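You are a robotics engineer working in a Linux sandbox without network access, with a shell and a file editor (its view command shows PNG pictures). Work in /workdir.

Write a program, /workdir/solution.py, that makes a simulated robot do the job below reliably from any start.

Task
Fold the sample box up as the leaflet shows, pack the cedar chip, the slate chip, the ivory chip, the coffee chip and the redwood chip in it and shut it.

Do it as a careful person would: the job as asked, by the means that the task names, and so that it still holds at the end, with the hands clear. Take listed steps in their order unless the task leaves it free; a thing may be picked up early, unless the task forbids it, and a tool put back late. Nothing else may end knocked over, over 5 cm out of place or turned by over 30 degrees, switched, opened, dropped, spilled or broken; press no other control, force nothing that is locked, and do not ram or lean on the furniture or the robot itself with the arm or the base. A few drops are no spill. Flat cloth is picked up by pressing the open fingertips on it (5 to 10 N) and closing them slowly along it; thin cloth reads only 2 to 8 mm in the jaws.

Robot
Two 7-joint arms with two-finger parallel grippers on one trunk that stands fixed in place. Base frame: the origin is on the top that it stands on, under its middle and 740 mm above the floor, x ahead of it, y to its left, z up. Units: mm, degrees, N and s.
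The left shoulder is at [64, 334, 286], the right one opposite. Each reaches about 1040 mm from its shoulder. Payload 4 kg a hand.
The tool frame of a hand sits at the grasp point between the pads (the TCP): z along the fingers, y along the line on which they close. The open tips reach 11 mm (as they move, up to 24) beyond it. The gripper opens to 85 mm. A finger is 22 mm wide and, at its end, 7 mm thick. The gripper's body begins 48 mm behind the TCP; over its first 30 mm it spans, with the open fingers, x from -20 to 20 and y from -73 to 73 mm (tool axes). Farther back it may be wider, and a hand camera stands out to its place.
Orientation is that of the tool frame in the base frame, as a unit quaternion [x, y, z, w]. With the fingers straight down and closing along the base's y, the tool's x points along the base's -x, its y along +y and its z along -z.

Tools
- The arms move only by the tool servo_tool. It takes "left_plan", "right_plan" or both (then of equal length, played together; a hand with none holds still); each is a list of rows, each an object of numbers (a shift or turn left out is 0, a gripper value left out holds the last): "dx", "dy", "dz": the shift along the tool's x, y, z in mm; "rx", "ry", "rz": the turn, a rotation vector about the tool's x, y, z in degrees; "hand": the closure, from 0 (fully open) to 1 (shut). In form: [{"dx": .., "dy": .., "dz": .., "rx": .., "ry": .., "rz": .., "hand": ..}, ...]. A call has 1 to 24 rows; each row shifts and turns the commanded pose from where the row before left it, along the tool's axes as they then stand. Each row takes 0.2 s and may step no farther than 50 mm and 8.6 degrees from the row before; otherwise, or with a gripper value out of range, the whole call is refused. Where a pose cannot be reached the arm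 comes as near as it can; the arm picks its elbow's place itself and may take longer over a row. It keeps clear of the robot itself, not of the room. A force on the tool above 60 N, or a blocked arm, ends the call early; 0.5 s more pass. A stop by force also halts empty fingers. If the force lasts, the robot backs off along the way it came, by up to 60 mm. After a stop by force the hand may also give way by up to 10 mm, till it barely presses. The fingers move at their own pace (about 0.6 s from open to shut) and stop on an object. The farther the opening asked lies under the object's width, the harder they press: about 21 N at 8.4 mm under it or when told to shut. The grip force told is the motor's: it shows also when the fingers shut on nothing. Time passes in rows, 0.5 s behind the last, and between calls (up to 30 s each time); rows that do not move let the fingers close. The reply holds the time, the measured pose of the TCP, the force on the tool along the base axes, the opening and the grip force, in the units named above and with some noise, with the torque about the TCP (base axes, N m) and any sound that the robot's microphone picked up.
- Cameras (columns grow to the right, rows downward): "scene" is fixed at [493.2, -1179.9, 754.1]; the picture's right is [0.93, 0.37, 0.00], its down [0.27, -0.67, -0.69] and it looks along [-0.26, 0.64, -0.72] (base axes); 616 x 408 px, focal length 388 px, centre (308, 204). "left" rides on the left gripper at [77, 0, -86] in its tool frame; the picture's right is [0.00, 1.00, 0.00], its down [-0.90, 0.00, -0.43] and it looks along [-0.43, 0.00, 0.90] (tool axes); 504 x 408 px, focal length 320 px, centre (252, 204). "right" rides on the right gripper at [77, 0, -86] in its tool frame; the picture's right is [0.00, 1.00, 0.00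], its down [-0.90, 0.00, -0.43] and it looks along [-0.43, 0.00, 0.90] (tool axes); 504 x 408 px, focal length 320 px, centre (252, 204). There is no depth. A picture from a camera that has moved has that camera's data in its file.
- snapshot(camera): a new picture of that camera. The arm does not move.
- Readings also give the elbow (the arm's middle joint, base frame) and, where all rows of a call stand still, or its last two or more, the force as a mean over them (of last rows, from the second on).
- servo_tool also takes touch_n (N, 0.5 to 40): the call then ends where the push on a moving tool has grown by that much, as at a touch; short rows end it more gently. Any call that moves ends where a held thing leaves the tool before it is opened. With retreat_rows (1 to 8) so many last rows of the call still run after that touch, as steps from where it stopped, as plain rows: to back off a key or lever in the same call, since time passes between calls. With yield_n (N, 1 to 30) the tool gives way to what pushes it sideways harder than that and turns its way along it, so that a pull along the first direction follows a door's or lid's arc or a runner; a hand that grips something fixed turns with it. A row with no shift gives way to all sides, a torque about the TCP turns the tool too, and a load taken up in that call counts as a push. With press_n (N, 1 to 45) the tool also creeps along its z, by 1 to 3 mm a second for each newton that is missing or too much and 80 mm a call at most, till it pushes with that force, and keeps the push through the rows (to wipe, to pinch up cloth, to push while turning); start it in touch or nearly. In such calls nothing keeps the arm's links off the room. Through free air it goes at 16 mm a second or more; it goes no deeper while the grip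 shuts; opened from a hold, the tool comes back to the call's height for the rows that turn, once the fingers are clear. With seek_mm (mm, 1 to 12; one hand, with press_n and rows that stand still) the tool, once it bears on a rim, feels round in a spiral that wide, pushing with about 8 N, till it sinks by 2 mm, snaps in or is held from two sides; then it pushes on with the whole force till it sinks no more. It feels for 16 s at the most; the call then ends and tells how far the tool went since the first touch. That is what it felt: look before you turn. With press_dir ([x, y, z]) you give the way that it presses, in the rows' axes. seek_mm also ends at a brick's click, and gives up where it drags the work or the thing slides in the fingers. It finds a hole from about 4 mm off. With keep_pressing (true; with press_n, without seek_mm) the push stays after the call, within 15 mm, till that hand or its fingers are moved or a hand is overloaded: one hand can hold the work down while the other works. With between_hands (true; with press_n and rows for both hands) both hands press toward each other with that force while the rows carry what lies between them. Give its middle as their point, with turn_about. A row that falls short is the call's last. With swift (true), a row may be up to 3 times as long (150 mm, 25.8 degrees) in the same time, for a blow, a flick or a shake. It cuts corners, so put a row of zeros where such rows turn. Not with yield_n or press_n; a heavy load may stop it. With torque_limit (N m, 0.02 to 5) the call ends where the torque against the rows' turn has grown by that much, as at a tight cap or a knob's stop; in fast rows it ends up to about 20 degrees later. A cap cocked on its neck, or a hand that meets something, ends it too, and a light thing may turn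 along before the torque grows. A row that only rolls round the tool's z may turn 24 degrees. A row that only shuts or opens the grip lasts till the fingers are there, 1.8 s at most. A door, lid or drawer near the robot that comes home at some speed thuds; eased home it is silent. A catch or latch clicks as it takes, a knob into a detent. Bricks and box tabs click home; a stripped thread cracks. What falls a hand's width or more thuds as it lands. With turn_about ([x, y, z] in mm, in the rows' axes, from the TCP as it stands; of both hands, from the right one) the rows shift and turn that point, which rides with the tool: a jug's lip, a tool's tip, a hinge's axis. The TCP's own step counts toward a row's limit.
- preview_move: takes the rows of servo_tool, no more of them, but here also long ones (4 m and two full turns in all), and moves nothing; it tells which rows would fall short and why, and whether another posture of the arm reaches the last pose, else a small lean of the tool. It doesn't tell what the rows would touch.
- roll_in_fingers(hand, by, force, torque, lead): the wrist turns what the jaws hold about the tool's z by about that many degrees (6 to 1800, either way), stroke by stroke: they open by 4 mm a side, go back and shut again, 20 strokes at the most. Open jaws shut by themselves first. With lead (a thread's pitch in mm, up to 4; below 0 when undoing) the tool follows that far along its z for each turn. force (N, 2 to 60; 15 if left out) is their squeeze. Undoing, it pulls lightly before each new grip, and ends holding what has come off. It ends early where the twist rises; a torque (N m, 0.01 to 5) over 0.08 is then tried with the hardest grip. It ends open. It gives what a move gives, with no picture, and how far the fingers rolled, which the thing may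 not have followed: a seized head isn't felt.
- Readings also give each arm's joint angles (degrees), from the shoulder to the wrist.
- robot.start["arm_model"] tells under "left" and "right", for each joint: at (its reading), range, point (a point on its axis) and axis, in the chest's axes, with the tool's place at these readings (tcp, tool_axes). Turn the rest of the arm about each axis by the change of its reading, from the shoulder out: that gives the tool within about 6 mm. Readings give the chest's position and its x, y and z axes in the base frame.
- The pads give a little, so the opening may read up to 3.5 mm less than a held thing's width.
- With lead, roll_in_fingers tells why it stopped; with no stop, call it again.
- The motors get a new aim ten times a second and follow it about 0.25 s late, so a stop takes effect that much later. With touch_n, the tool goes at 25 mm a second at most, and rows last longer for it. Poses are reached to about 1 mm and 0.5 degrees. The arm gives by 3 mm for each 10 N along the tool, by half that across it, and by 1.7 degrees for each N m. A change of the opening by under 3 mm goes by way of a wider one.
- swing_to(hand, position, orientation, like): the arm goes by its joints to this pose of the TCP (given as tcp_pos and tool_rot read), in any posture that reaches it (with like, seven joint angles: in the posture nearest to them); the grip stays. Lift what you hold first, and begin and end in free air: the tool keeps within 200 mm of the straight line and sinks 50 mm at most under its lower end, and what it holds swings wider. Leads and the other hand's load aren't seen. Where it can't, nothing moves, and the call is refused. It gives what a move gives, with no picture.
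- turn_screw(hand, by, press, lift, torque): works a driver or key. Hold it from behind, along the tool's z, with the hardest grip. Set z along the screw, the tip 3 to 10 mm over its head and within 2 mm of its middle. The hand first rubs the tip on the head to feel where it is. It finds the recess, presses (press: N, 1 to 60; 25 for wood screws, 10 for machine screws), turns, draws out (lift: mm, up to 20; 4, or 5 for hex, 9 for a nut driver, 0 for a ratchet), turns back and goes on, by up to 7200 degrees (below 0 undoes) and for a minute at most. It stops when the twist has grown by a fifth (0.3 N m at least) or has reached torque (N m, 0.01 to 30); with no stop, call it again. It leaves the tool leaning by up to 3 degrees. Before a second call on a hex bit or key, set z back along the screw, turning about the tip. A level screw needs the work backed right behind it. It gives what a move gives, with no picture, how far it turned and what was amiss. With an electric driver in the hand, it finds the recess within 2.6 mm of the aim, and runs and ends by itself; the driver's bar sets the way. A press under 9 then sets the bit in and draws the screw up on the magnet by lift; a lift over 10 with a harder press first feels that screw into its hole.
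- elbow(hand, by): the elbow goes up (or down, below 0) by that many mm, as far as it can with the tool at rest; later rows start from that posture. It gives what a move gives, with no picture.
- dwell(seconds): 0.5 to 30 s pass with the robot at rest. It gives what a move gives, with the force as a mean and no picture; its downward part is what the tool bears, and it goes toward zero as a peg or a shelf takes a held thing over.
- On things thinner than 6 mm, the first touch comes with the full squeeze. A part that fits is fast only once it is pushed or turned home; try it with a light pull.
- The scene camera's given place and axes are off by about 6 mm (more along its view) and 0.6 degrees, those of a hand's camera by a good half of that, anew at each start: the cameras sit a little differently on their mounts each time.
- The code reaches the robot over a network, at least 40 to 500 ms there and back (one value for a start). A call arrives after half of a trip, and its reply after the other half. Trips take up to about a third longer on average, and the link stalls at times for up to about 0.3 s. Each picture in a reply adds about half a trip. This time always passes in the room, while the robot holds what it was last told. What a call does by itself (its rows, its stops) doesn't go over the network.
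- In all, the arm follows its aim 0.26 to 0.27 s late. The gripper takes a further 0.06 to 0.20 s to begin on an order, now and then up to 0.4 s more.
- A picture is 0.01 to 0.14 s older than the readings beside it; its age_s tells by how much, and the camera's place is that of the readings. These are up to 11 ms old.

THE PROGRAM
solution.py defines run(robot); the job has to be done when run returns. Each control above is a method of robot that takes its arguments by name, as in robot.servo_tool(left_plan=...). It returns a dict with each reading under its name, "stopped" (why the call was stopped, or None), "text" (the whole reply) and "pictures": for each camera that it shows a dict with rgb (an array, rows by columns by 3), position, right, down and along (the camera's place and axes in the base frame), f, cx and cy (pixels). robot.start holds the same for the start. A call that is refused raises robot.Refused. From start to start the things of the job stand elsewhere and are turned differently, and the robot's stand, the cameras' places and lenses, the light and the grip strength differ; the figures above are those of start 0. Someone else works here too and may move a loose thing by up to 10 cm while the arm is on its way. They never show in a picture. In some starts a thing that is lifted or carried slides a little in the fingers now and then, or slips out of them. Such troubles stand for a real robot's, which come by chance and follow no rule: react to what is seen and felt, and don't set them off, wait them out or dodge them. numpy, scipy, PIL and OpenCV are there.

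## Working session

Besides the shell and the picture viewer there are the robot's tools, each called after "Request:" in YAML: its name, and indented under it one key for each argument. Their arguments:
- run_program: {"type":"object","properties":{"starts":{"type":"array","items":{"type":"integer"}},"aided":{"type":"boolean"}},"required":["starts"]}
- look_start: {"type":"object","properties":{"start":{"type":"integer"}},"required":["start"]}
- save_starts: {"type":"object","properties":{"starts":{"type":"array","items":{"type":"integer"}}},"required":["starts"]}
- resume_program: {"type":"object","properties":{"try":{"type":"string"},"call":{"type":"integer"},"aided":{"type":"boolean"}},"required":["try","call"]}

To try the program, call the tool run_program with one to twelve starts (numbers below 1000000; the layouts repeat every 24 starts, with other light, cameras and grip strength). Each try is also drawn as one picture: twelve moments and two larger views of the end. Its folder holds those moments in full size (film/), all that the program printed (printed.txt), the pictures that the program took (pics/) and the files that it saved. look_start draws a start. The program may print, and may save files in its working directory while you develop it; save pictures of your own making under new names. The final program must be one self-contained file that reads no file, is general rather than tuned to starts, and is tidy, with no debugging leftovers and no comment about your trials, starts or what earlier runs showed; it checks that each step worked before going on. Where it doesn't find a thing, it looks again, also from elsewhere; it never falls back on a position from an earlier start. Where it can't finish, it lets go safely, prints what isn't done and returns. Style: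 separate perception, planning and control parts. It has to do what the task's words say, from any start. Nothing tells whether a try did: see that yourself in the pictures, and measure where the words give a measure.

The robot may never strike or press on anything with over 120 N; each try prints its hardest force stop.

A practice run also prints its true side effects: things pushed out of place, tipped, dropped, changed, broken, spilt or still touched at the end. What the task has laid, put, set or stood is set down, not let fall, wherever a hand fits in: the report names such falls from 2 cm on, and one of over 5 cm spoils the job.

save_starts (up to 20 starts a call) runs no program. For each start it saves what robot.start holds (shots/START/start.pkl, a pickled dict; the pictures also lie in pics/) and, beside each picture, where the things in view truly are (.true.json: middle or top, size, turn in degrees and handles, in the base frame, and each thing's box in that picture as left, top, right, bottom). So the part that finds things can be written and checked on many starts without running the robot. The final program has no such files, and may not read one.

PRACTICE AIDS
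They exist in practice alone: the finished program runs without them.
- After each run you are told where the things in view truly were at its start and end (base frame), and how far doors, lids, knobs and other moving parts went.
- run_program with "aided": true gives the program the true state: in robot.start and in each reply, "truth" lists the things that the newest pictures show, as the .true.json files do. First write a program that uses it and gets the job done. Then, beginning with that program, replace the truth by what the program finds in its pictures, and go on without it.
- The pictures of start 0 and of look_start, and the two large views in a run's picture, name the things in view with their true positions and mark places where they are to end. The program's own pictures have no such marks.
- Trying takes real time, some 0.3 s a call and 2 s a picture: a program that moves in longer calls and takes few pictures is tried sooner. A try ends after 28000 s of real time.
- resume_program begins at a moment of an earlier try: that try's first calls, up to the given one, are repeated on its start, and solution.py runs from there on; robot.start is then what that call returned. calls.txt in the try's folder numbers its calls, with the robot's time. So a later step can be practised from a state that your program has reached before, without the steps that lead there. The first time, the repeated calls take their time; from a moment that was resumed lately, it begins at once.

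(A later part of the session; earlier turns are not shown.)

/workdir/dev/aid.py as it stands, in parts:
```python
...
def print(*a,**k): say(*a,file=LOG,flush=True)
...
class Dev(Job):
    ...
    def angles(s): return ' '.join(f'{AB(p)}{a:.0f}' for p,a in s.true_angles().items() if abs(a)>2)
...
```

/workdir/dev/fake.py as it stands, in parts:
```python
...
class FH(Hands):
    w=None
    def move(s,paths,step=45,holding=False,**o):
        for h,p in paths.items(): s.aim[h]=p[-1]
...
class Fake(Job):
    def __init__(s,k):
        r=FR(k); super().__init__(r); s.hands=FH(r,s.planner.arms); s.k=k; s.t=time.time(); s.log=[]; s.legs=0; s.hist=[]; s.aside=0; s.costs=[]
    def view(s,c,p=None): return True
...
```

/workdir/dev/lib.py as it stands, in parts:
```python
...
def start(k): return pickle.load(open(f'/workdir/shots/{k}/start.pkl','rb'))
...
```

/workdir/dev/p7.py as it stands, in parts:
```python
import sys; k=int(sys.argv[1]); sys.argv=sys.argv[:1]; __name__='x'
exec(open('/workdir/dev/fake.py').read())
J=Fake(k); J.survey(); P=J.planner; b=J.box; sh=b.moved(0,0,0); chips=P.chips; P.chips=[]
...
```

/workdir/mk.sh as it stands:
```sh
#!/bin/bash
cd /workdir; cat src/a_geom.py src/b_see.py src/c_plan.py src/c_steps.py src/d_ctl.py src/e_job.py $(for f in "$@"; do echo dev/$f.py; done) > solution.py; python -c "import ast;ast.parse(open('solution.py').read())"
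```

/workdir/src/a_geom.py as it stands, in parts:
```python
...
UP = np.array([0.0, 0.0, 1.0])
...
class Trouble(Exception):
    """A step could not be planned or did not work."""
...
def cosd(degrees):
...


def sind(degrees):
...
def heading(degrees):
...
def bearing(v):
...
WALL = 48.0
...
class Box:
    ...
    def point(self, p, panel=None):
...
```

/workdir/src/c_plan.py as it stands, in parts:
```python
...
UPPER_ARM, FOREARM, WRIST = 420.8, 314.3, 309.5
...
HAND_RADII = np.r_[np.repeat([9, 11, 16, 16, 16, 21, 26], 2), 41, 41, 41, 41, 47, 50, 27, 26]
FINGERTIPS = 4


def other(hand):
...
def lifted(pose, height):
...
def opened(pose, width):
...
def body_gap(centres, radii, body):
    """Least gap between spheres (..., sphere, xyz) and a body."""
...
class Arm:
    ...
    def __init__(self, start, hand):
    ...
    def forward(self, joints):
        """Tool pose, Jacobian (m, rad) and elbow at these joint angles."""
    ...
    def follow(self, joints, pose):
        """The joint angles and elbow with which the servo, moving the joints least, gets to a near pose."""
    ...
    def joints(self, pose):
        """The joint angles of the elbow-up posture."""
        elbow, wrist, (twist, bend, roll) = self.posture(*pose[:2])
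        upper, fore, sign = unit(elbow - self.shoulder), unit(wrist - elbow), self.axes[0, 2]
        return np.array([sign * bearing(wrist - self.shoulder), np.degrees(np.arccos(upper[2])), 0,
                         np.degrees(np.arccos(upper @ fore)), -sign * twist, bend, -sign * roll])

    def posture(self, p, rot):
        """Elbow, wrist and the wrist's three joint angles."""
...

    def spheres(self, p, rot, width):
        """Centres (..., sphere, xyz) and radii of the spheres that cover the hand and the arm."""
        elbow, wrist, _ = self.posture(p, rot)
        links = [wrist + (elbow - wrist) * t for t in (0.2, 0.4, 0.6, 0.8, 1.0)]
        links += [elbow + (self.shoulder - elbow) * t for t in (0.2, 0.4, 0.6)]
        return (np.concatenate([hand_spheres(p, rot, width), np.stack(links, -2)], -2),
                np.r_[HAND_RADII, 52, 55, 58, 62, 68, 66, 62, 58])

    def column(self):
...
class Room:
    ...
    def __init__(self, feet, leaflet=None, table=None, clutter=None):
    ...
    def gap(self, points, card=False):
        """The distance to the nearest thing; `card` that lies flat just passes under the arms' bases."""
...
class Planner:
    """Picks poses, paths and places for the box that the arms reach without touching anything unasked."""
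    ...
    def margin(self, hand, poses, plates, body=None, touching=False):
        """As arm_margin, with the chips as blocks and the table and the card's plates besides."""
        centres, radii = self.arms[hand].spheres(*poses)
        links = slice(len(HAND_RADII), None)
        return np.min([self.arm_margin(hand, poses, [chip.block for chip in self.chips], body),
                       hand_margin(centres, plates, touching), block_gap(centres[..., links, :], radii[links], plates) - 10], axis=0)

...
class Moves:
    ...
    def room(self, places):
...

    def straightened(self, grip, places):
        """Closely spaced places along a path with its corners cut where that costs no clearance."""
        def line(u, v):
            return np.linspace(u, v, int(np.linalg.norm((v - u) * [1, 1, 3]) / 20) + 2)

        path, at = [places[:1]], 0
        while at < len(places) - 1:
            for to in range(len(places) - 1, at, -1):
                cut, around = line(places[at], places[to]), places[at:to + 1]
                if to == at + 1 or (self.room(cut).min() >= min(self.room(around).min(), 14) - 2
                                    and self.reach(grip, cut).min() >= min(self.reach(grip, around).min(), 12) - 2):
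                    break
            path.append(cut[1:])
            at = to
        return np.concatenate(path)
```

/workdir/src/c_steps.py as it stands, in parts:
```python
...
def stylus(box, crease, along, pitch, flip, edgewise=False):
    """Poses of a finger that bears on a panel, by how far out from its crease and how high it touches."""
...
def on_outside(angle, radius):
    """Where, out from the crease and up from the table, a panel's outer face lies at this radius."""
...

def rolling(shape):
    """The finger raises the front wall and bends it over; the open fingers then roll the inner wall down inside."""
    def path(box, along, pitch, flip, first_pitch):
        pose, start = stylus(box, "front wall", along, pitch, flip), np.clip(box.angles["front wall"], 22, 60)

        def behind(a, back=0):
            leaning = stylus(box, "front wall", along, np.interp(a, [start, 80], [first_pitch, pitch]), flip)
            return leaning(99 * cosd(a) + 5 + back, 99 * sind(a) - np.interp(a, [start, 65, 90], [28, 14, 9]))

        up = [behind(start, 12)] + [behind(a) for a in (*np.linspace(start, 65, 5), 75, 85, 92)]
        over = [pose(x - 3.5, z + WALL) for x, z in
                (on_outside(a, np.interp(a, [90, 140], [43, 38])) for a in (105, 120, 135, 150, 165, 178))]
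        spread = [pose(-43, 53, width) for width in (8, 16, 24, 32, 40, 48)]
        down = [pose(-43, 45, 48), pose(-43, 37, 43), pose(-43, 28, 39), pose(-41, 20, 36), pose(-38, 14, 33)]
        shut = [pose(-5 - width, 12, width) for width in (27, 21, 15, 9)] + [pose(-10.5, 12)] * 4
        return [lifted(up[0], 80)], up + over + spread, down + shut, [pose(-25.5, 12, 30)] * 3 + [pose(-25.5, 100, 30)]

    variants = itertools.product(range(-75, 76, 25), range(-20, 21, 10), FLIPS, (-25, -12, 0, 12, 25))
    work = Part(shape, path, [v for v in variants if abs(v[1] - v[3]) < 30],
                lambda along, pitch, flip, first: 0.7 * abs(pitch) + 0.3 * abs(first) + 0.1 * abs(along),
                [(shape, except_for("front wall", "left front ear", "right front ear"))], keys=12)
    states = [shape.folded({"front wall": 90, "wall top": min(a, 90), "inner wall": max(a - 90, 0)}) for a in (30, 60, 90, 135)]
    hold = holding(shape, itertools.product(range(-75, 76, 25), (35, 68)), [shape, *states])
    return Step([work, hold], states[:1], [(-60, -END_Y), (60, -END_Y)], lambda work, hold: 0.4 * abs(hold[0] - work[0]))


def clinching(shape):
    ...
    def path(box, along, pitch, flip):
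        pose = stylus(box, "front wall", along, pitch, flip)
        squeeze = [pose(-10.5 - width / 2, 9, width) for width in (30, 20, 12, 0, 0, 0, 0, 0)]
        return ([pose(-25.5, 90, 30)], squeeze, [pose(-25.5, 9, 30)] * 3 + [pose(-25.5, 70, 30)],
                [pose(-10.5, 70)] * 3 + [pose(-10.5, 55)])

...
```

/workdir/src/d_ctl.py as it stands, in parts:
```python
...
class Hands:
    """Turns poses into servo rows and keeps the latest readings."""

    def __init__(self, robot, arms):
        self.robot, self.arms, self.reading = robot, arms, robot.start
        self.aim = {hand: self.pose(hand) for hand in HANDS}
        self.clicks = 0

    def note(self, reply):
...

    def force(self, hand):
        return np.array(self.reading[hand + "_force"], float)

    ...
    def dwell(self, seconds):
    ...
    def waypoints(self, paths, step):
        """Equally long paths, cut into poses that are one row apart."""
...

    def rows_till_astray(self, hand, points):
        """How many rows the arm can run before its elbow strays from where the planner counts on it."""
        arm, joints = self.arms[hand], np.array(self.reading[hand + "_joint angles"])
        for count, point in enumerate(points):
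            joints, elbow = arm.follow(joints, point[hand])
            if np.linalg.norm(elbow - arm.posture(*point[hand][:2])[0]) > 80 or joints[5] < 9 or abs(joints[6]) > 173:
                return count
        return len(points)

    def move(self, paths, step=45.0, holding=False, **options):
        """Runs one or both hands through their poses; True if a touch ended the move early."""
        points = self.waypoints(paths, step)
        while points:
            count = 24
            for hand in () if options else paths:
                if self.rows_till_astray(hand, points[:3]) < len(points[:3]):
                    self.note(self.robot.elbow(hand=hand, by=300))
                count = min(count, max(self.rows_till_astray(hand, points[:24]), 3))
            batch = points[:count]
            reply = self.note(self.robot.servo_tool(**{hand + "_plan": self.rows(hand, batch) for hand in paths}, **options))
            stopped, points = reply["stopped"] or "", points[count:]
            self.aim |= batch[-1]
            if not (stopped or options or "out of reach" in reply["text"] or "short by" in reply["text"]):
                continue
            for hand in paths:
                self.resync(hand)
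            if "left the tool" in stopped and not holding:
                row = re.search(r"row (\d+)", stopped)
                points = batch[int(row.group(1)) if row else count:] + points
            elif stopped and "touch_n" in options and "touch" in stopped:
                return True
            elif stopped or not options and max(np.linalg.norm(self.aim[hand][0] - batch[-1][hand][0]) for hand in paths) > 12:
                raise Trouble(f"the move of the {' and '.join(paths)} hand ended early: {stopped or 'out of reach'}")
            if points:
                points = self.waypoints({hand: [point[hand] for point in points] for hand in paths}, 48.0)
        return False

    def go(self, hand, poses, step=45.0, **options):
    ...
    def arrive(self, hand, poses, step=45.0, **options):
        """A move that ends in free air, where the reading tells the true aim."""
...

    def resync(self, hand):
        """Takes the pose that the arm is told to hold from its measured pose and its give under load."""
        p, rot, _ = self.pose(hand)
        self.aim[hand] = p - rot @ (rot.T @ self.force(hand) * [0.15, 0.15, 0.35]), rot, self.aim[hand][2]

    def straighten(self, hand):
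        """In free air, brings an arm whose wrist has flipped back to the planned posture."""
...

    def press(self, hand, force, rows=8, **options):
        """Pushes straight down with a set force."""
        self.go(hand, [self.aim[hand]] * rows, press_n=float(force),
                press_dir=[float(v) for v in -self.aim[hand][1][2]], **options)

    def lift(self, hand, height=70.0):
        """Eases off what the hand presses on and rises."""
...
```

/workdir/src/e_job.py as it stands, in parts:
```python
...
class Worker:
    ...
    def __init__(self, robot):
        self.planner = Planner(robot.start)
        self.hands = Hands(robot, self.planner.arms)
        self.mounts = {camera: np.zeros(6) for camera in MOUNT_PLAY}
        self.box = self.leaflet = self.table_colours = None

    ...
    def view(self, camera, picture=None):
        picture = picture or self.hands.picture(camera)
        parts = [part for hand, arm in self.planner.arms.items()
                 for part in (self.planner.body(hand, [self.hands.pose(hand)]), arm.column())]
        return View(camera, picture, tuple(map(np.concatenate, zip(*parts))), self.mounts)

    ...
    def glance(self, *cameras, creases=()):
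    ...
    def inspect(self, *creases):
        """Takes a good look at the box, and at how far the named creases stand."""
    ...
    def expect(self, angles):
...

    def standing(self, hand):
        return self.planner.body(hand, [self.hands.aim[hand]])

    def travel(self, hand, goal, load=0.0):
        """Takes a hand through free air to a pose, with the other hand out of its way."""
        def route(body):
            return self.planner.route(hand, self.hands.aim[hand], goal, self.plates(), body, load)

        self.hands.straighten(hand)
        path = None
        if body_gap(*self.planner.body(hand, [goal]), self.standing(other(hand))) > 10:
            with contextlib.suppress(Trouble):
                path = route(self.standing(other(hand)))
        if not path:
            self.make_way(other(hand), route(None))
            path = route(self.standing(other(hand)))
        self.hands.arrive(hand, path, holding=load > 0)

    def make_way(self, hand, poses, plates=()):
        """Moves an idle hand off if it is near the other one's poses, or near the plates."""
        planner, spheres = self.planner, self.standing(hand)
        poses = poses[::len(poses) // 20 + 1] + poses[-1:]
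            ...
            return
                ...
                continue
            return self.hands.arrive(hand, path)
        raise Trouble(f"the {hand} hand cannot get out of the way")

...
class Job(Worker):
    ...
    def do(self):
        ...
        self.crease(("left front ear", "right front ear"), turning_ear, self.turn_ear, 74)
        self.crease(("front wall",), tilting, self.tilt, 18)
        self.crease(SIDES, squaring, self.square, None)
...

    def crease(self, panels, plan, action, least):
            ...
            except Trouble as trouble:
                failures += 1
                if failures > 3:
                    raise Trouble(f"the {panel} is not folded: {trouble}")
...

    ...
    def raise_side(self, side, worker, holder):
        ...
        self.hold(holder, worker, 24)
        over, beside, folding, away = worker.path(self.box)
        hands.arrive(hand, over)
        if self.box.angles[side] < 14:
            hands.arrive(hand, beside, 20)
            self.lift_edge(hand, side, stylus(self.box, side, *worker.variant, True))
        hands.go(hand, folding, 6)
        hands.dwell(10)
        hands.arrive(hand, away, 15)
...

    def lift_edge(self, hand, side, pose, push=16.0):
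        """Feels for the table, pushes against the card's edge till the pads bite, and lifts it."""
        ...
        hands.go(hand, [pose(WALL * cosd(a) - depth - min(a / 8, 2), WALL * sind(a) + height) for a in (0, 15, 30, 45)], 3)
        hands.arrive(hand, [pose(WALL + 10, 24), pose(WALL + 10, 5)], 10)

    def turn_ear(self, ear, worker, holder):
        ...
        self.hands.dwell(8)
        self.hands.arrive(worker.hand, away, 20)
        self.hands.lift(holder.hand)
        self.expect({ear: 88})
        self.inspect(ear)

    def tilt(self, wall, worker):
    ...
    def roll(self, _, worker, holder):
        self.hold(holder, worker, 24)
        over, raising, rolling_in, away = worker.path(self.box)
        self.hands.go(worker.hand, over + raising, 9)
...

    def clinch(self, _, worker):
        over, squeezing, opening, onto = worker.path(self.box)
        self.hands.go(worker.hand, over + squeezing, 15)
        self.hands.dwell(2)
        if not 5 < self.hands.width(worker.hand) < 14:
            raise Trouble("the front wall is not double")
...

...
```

```bash
cd /workdir; for k in 2 19; do echo "== $k"; grep -v "can: row 1$" runs/078_start$k/printed.txt | cut -c1-220 | head -42; done; sed -n 94,104p runs/078_start2/calls.txt | tr '\n' ';'
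```

```text
== 2
survey 13 [-0.4  0.3] 0.1 0.0 [452.2 375.  226.6 929.2] [1, 0, 1, 1, 1]
[70] slide ('r', [330, 15]) [ 224.6 -566.7  181.1]
  [82] box shifted [23.7  7.6] -1
    -> F 2 10 | 
[87] raise_side left side ('r', [0, 10, 1]) ('l', [20, 0, 80, 42, 1])
  [102] STOP stopped in row 3 (left hand): the force on the tool passed its limit at 60 N (the readings are from after the stop); the commanded pose is now the measured one
Trying the left side again: the move of the right hand ended early: stopped in row 3 (left hand): the force on the tool passed its limit at 60 N (the readings are from after the stop); the commanded pose is now the measu
  [107] box shifted [-20.3  -5.9] 1
[115] raise_side left side ('r', [-20, 15, -1]) ('l', [20, -20, 80, 42, 1])
  [139] box shifted [-10.4   0.7] 0
    -> F 25 19 | 
Trying the left side again: it stands at 0 degrees
[150] raise_side left side ('r', [40, 10, -1]) ('l', [40, 40, 80, 50, 1])
  [175] box shifted [-12.8   4. ] 1
    -> F 25 22 | ls20
Trying the left side again: it stands at 20 degrees
[184] raise_side left side ('r', [60, 10, 1]) ('l', [20, 60, 80, 58, -1])
    -> F 24 18 | ls91 lfe-28 lbe-28
[197] slide ('r', [0, -12, -1]) [ 249.9 -540.4 -177. ]
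    -> F 1 1 | ls90 lfe-28 lbe-28
[219] raise_side right side ('r', [20, -15, 1]) ('l', [-20, 20, 80, 50, 1])
  [242] box shifted [12.   2.8] -1
    -> F 25 20 | rs20 ls90 lfe-28 lbe-28
[242] FAIL Traceback (most recent call last):
  File "solution.py", line 2021, in crease
    raise Trouble(f"it stands at {self.box.angles[panel]:.0f} degrees")
<run_path>.Trouble: it stands at 20 degrees

During handling of the above exception, another exception occurred:

Traceback (most recent call last):
  File "solution.py", line 2246, in run
    try: J.do(); print('DONE')
         ~~~~^^
  File "solution.py", line 1994, in do
    self.crease(SIDES, raising_side, self.raise_side, 72)
    ~~~~~~~~~~~^^^^^^^^^^^^^^^^^^^^^^^^^^^^^^^^^^^^^^^^^^
  File "solution.py", line 2026, in crease
    raise Trouble(f"the {panel} is not folded: {trouble}")
<run_path>.Trouble: the right side is not folded: it stands at 20 degrees

calls 242 cpu 33 rs20 ls90 lfe-28 lbe-28
== 19
survey 15 [-0.5 -0.7] -0.3 0.0 [454.  375.  229.7 923.9] [0, 1, 0, 1, 0]
[80] raise_side right side ('r', [40, -10, 1]) ('l', [0, 40, 80, 42, 1])
    -> F 25 20 | rs20
Trying the right side again: it stands at 20 degrees
[112] raise_side left side ('r', [0, 10, 1]) ('l', [20, 0, 80, 42, 1])
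  [136] box shifted [-14.2  -2.8] 1
    -> F 26 22 | rs19 ls20
Trying the left side again: it stands at 20 degrees
[145] raise_side left side ('r', [0, 15, -1]) ('l', [40, 0, 60, 50, 1])
    -> F 26 17 | rs19 ls89 lfe-20 lbe-20
[159] slide ('r', [0, -12, 1]) [ 326.9 -535.6 -114.5]
    -> F 1 2 | rs19 ls89 lfe-20 lbe-20
[174] raise_side right side ('r', [0, -5, -1]) ('l', [-40, 0, 20, 42, -1])
    -> F 25 17 | rs89 rfe-20 rbe-20 ls89 lfe-20 lbe-20
[187] slide ('r', [0, -12, 1]) [ 328.  -458.6 -114.6]
    -> F 1 1 | rs89 rfe-20 rbe-20 ls88 lfe-20 lbe-20
[200] turn_ear left front ear ('l', [0, 10, 315]) ('r', [70, 0, 260, 12, 1])
    -> F 1 19 | rs89 rfe-20 rbe-20 ls83 lfe86 lbe-20
[218] turn_ear right front ear ('r', [0, 20, 135]) ('l', [-70, -40, 20, 12, 1])
    -> F 19 2 | rs80 rfe88 rbe-20 ls83 lfe85 lbe-20
[229] slide ('r', [0, -12, 1]) [ 326.1 -619.7  -73.9]
    -> F 1 3 | rs89 rfe88 rbe-20 ls83 lfe85 lbe-20
[246] tilt front wall ('r', [1, -10, -1])
    -> F 2 4 | fw33 rs89 rfe88 rbe-19 ls83 lfe84 lbe-20
[262] square right side ('r', [0, 0, -1])
    -> F 1 1 | fw33 rs89 rfe88 rbe-19 ls83 lfe84 lbe-20
[267] square left side ('r', [0, -24, -1])
    -> F 2 1 | fw33 rs89 rfe88 rbe-19 ls89 lfe86 lbe-20
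[269] slide ('r', [0, 0, -1]) [ 326. -543.  -54.]
    -> F 1 1 | fw33 rs89 rfe88 rbe-19 ls89 lfe85 lbe-20
[282] roll inner wall ('r', [0, -10, 1, -12]) ('l', [0, 68, 320, 42, 1])
    -> F 24 11 | fw50 wt53 iw38 rs89 rfe88 rbe-19 ls89 lfe86 lbe-20
Trying the inner wall again: it stands at 38 degrees
[307] roll inner wall ('r', [-25, -10, 1, -25]) ('l', [-25, 68, 0, 33, -1])
    -> F 25 3 | fw22 wt53 iw38 rs89 rfe88 rbe-19 ls89 lfe86 lbe-20
Trying the inner wall again: it stands at 38 degrees
[331] roll inner wall ('r', [50, -20, 1, 0]) ('l', [50, 68, 320, 58, -1])
    -> F 25 3 | fw17 wt53 iw38 rs89 rfe88 rbe-19 ls89 lfe85 lbe-20
Trying the inner wall again: it stands at 38 degrees
[358] roll inner wall ('r', [-75, -10, 1, -12]) ('l', [-75, 68, 0, 24, 1])
    -> F 24 3 | fw17 wt44 iw32 rs89 rfe88 rbe-19 ls88 lfe86 lbe-20
[374] FAIL Traceback (most recent call last):
94 212.0 s servo_tool;95 212.9 s servo_tool;96 214.3 s servo_tool;97 215.4 s servo_tool;98 216.6 s servo_tool;99 217.7 s servo_tool;100 218.6 s servo_tool;101 219.6 s servo_tool;102 220.8 s servo_tool;103 224.6 s servo_tool;104 228.3 s servo_tool;
```

```bash
cd /workdir && cat > /tmp/a.py <<'E'
exec(open('/workdir/dev/lib.py').read())
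P=Planner(start(6))
for h,j in (('left',[49.6, 31.1, 37.9, 63.2, -18.3, 91.2, 13.9]),('right',[118.3, 20.2, 55.5, 79.9, -22.9, 94.8, 132.9]),('left',[19.1, 30.5, -20.6, 61.5, 10.6, 89.8, -6.7]),('right',[57.3, -4.6, -53.9, 101.3, 14.7, 93.1, -108.2]),('right',[25.4, 28.7, 62.8, 78.7, -25.3, 87.4, -144.5])):
    a=P.arms[h]; j=np.array(j); p,rot,_,e=a.forward(j); k=a.joints((p,rot)); print(k,np.linalg.norm(e-a.posture(p,rot)[0]).round(),a.forward((j+k)/2)[0]-p,a.forward(k)[0]-p)
E
python /tmp/a.py
```

```text
[30.  28.8  0.  62.2  0.2 89.   0.3] 69.0 [-1.6  1.6 -7.6] [-0.5 -1.1 -0. ]
[ 80.9  15.6   0.   78.5  -7.9  90.2 116.5] 86.0 [  2.1  -0.9 -10.7] [-1.4  0.2  0. ]
[30.  28.9  0.  62.1  0.3 89.1  0.5] 46.0 [-1.  -0.5 -2.2] [-0.5 -1.1 -0. ]
[ 117.3    3.7    0.   102.6   17.    94.9 -114.6] 30.0 [  1.1   3.8 -13. ] [ -5.5   7.5 -28.5]
[ -12.    20.7    0.    77.2    0.1   81.9 -167.9] 124.0 [ -6.3  -3.1 -20. ] [0.3 1.4 0. ]
```

```bash
cd /workdir && python - <<'E'
import re
def sub(f,a,b,n=1):
    s=open(f).read(); assert s.count(a)>=1,(f,a); open(f,'w').write(s.replace(a,b) if n==0 else s.replace(a,b,n))
f='src/c_plan.py'
sub(f,'''        return np.array([sign * bearing(wrist - self.shoulder), np.degrees(np.arccos(upper[2])), 0,
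                         np.degrees(np.arccos(upper @ fore)), -sign * twist, bend, -sign * roll])''',
'''        azimuth = bearing(wrist - self.shoulder)
        return np.array([sign * azimuth, np.degrees(np.arcsin(upper @ heading(azimuth))), 0,
                         np.degrees(np.arccos(upper @ fore)), -sign * twist, bend, -sign * roll])''')
sub(f,'''    def spheres(self, p, rot, width):
        """Centres (..., sphere, xyz) and radii of the spheres that cover the hand and the arm."""
        elbow, wrist, _ = self.posture(p, rot)
''','''    def spheres(self, p, rot, width, elbow=None):
        """Centres (..., sphere, xyz) and radii of the spheres that cover the hand and the arm."""
        elbow, wrist = self.posture(p, rot)[0] if elbow is None else elbow, p - WRIST * rot[..., 2]
''')
sub(f,'FINGERTIPS = 4\n','FINGERTIPS = 4\nLINKS = slice(len(HAND_RADII), None)\n')
sub(f,'''        links = slice(len(HAND_RADII), None)
''','',0)
sub(f,'centres[..., links, :], radii[links]','centres[..., LINKS, :], radii[LINKS]',0)
f='src/d_ctl.py'
sub(f,'''    def __init__(self, robot, arms):
        self.robot, self.arms, self.reading = robot, arms, robot.start''','''    def __init__(self, robot, planner):
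        self.robot, self.planner, self.arms, self.reading = robot, planner, planner.arms, robot.start''')
sub(f,'''    def force(self, hand):''','''    def body(self, hand):
        return self.arms[hand].spheres(*self.pose(hand), np.array(self.reading[hand + "_elbow"], float))

    def force(self, hand):''')
s=open(f).read()
a=s.index('    def rows_till_astray'); b=s.index('            batch = points[:count]')
s=s[:a]+'''    def forecast(self, hand, points):
        """Row by row: how far the elbow strays from the planned posture, and the arm's gaps to the room and the other arm."""
        arm, joints, body, rows = self.arms[hand], np.array(self.reading[hand + "_joint angles"]), self.body(other(hand)), []
        for pose in (point[hand] for point in points):
            joints, elbow = arm.follow(joints, pose)
            centres, radii = (part[LINKS] for part in arm.spheres(*pose, elbow))
            stray = np.linalg.norm(elbow - arm.posture(*pose[:2])[0]) + 100 * (joints[5] < 9 or abs(joints[6]) > 173)
            rows.append((stray, (self.planner.room.gap(centres) - radii).min(), body_gap(centres, radii, body)))
        return np.array(rows).T

    def rows_in_shape(self, hand, points, free):
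        """Sees to it that the elbow is where the planner counts on it, and tells for how many rows it stays so."""
        for again in (False, True):
            stray, *gaps = self.forecast(hand, points[:24])
            amiss = (stray > (50 if free else 80)) | (stray > 15) & (np.min(gaps, 0) < 12)
            count = np.append(amiss, True).argmax()
            if count >= min(3, len(points)):
                return count
            if not again:
                self.reshape(hand) if free else self.note(self.robot.elbow(hand=hand, by=300))
        if gaps[0][:3].min() < -8 and stray[:3].max() > 15:
            raise Trouble(f"the {hand} elbow would touch something")
        return 3

    def reshape(self, hand):
        """In free air, brings the arm to the planned posture."""
        p, rot, width = self.aim[hand]
        if self.reading[hand + "_joint angles"][5] < 0:
            p = p + UP * max(300 - p[2], 0)
        try:
            self.note(self.robot.swing_to(hand=hand, position=p.tolist(), like=self.arms[hand].joints((p, rot)).tolist(),
                                          orientation=Rotation.from_matrix(rot).as_quat().tolist()))
        except self.robot.Refused:
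            self.note(self.robot.elbow(hand=hand, by=300))
        self.aim[hand] = opened(self.pose(hand), width)

    def settle(self, hand):
        """Reshapes the arm if it is not in the planned posture."""
        if self.forecast(hand, [self.aim])[0, 0] > 20:
            self.reshape(hand)

    def move(self, paths, step=45.0, holding=False, free=False, **options):
        """Runs one or both hands through their poses; True if a touch ended the move early."""
        points = self.waypoints(paths, step)
        while points:
            count = 24 if options else min(self.rows_in_shape(hand, points, free) for hand in paths)
'''+s[b:]
a=s.index('    def straighten'); b=s.index('    def press(')
s=s[:a]+s[b:]
s=s.replace('''    def resync(self''','''    def cruise(self, hand, poses, holding=False):
        """A move through free air that ends in the planned posture."""
        self.arrive(hand, poses, holding=holding, free=True)
        self.settle(hand)

    def resync(self''')
open(f,'w').write(s)
f='src/e_job.py'
sub(f,'Hands(robot, self.planner.arms)','Hands(robot, self.planner)')
sub(f,'(self.planner.body(hand, [self.hands.pose(hand)]), arm.column())','(self.hands.body(hand), arm.column())')
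sub(f,'''    def standing(self, hand):
        return self.planner.body(hand, [self.hands.aim[hand]])

''','')
sub(f,'self.standing(','self.hands.body(',0)
sub(f,'self.hands.straighten(hand)','self.hands.settle(hand)',0)
sub(f,'self.hands.arrive(hand, path, holding=load > 0)','self.hands.cruise(hand, path, load > 0)')
sub(f,'return self.hands.arrive(hand, path)','return self.hands.cruise(hand, path)')
sub(f,'''        over, beside, folding, away = worker.path(self.box)
        hands.arrive(hand, over)
        if self.box.angles[side] < 14:
            hands.arrive(hand, beside, 20)
            self.lift_edge(hand, side, stylus(self.box, side, *worker.variant, True))
        hands.go(hand, folding, 6)
''','''        if self.box.angles[side] < 12:
            over, beside, *_ = worker.path(self.box)
            hands.arrive(hand, over + beside, 20)
            self.lift_edge(hand, side, stylus(self.box, side, *worker.variant, True))
            self.expect({side: 20})
            self.glance(hand, holder.hand, creases=[side])
            if self.box.angles[side] < 12:
                raise Trouble("the finger slipped off the edge")
        over, _, folding, away = worker.path(self.box)
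        hands.arrive(hand, over + folding[:1], 20)
        hands.go(hand, folding, 6)
''')
sub(f,"hands.arrive(hand, [pose(WALL + 10, 24), pose(WALL + 10, 5)], 10)","hands.arrive(hand, [pose(WALL + 10, 24), pose(WALL + 10, 70)], 12)")
sub(f,'''        over, raising, rolling_in, away = worker.path(self.box)''','''        over, raising, rolling_in, rocking, away = worker.path(self.box)''')
sub(f,'''        self.hands.arrive(worker.hand, away, 20)
        self.hands.lift(holder.hand)
        self.expect({"front wall": 90, "wall top": 82, "inner wall": 98})
        self.inspect("front wall", "inner wall")
''','''        double = self.rock_shut(worker.hand, rocking)
        self.hands.arrive(worker.hand, away, 20)
        self.hands.lift(holder.hand)
        if not double:
            raise Trouble("the inner wall does not come up to the front wall")
        self.expect({"front wall": 90, "wall top": 80, "inner wall": 100})
        self.glance("scene", worker.hand)

    def rock_shut(self, hand, rocking):
        """Rocks the squeezing fingers, which lets the tabs creep along the base, till the wall is double."""
        for _ in range(4):
            if self.hands.width(hand) > 11:
                self.hands.go(hand, rocking)
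        return 5 < self.hands.width(hand) < 13
''')
sub(f,'''        over, squeezing, opening, onto = worker.path(self.box)
        self.hands.go(worker.hand, over + squeezing, 15)
        self.hands.dwell(2)
        if not 5 < self.hands.width(worker.hand) < 14:''','''        over, squeezing, rocking, opening, onto = worker.path(self.box)
        self.hands.go(worker.hand, over + squeezing, 15)
        self.hands.dwell(2)
        if not self.rock_shut(worker.hand, rocking):''')
f='src/c_steps.py'
s=open(f).read()
a=s.index('def rolling(shape)'); b=s.index('    variants = itertools.product(range(-75, 76, 25)')
s=s[:a]+'''def rocking_on_wall(box, along, pitch, flip):
    return [stylus(box, "front wall", along, pitch + change, flip)(-8, 13) for change in (-5, -10, -5, 0, 5, 10, 5, 0)]


def rolling(shape):
    """The finger raises the front wall and bends it over; the open fingers then roll the inner wall down inside."""
    def path(box, along, pitch, flip, first_pitch):
        pose = stylus(box, "front wall", along, pitch, flip)
        start, bent = np.clip(box.angles["front wall"], 18, 70), np.clip(box.angles["wall top"] + box.angles["inner wall"], 0, 88)

        def behind(wall, bend, back=0):
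            leaning = stylus(box, "front wall", along, np.interp(wall, [start, 80], [first_pitch, pitch]), flip)
            a, x, z = wall + bend, WALL * cosd(wall) + back, WALL * sind(wall)
            if a < 95:
                return leaning(x + 51 * cosd(a) + 5, max(z + 51 * sind(a) - np.interp(a, [22, 65, 90], [28, 14, 9]), 7))
            out, up = on_outside(a, np.interp(a, [90, 140], [43, 38]))
            return leaning(x + out - 3.5, z + up)

        up = [behind(start, bent, 16)] + [behind(wall, bent) for wall in (*np.linspace(start, 75, 6), 85, 92)]
        over = [behind(90, max(bend, bent)) for bend in (15, 30, 45, 60, 75, 88)]
        spread = [pose(-43, 53, width) for width in (8, 16, 24, 32, 40, 48)]
        down = [pose(-43, 45, 48), pose(-43, 37, 43), pose(-43, 28, 39), pose(-41, 20, 36), pose(-38, 14, 33)]
        shut = [pose(-5 - width, 12, width) for width in (27, 21, 15, 9)] + [pose(-10.5, 12)] * 4
        return ([lifted(up[0], 80)], up + over + spread, down + shut, rocking_on_wall(box, along, pitch, flip),
                [pose(-25.5, 12, 30)] * 3 + [pose(-25.5, 100, 30)])

'''+s[b:]
s=s.replace('''"left front ear", "right front ear"))], keys=12)''','''"left front ear", "right front ear"))], keys=16)''')
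s=s.replace('''        return ([pose(-25.5, 90, 30)], squeeze, [pose(-25.5, 9, 30)] * 3 + [pose(-25.5, 70, 30)],
                [pose(-10.5, 70)] * 3 + [pose(-10.5, 55)])''','''        return ([pose(-25.5, 90, 30)], squeeze, rocking_on_wall(box, along, pitch, flip),
                [pose(-25.5, 9, 30)] * 3 + [pose(-25.5, 70, 30)], [pose(-10.5, 70)] * 3 + [pose(-10.5, 55)])''')
open(f,'w').write(s)
f='src/e_job.py'
sub(f,'self.tilt, 18)','self.tilt, 14)')
sub(f,'''            if self.box.angles[panel] < least], 0''','',1) if 0 else None
sub(f,'''                failures += 1
                if failures > 3:''','''                failures += 1
                if failures > 3 + 2 * len(panels):''')
sub('dev/fake.py','s.hands=FH(r,s.planner.arms)','s.hands=FH(r,s.planner)')
sub('dev/fake.py','def move(s,paths,step=45,holding=False,**o):','def settle(s,h): pass\n    def body(s,h): return s.arms[h].spheres(*s.aim[h])\n    def move(s,paths,step=45,holding=False,**o):')
E
grep -n "straighten\|standing(" src/*.py; timeout 500 python dev/fake.py 2 14
```

```text
src/c_plan.py:566:                legs.append((self.grips[layer - 1], self.straightened(self.grips[layer - 1], places)))
src/c_plan.py:569:    def straightened(self, grip, places):
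14 ok legs 8 aside 0 worst [(15, 'rs'), (16, 'bw'), (22, 'ls')] t 33 notes 0
2 ok legs 12 aside 0 worst [(27, 'rfe'), (28, 'iw'), (32, 'ls')] t 59 notes 0
```

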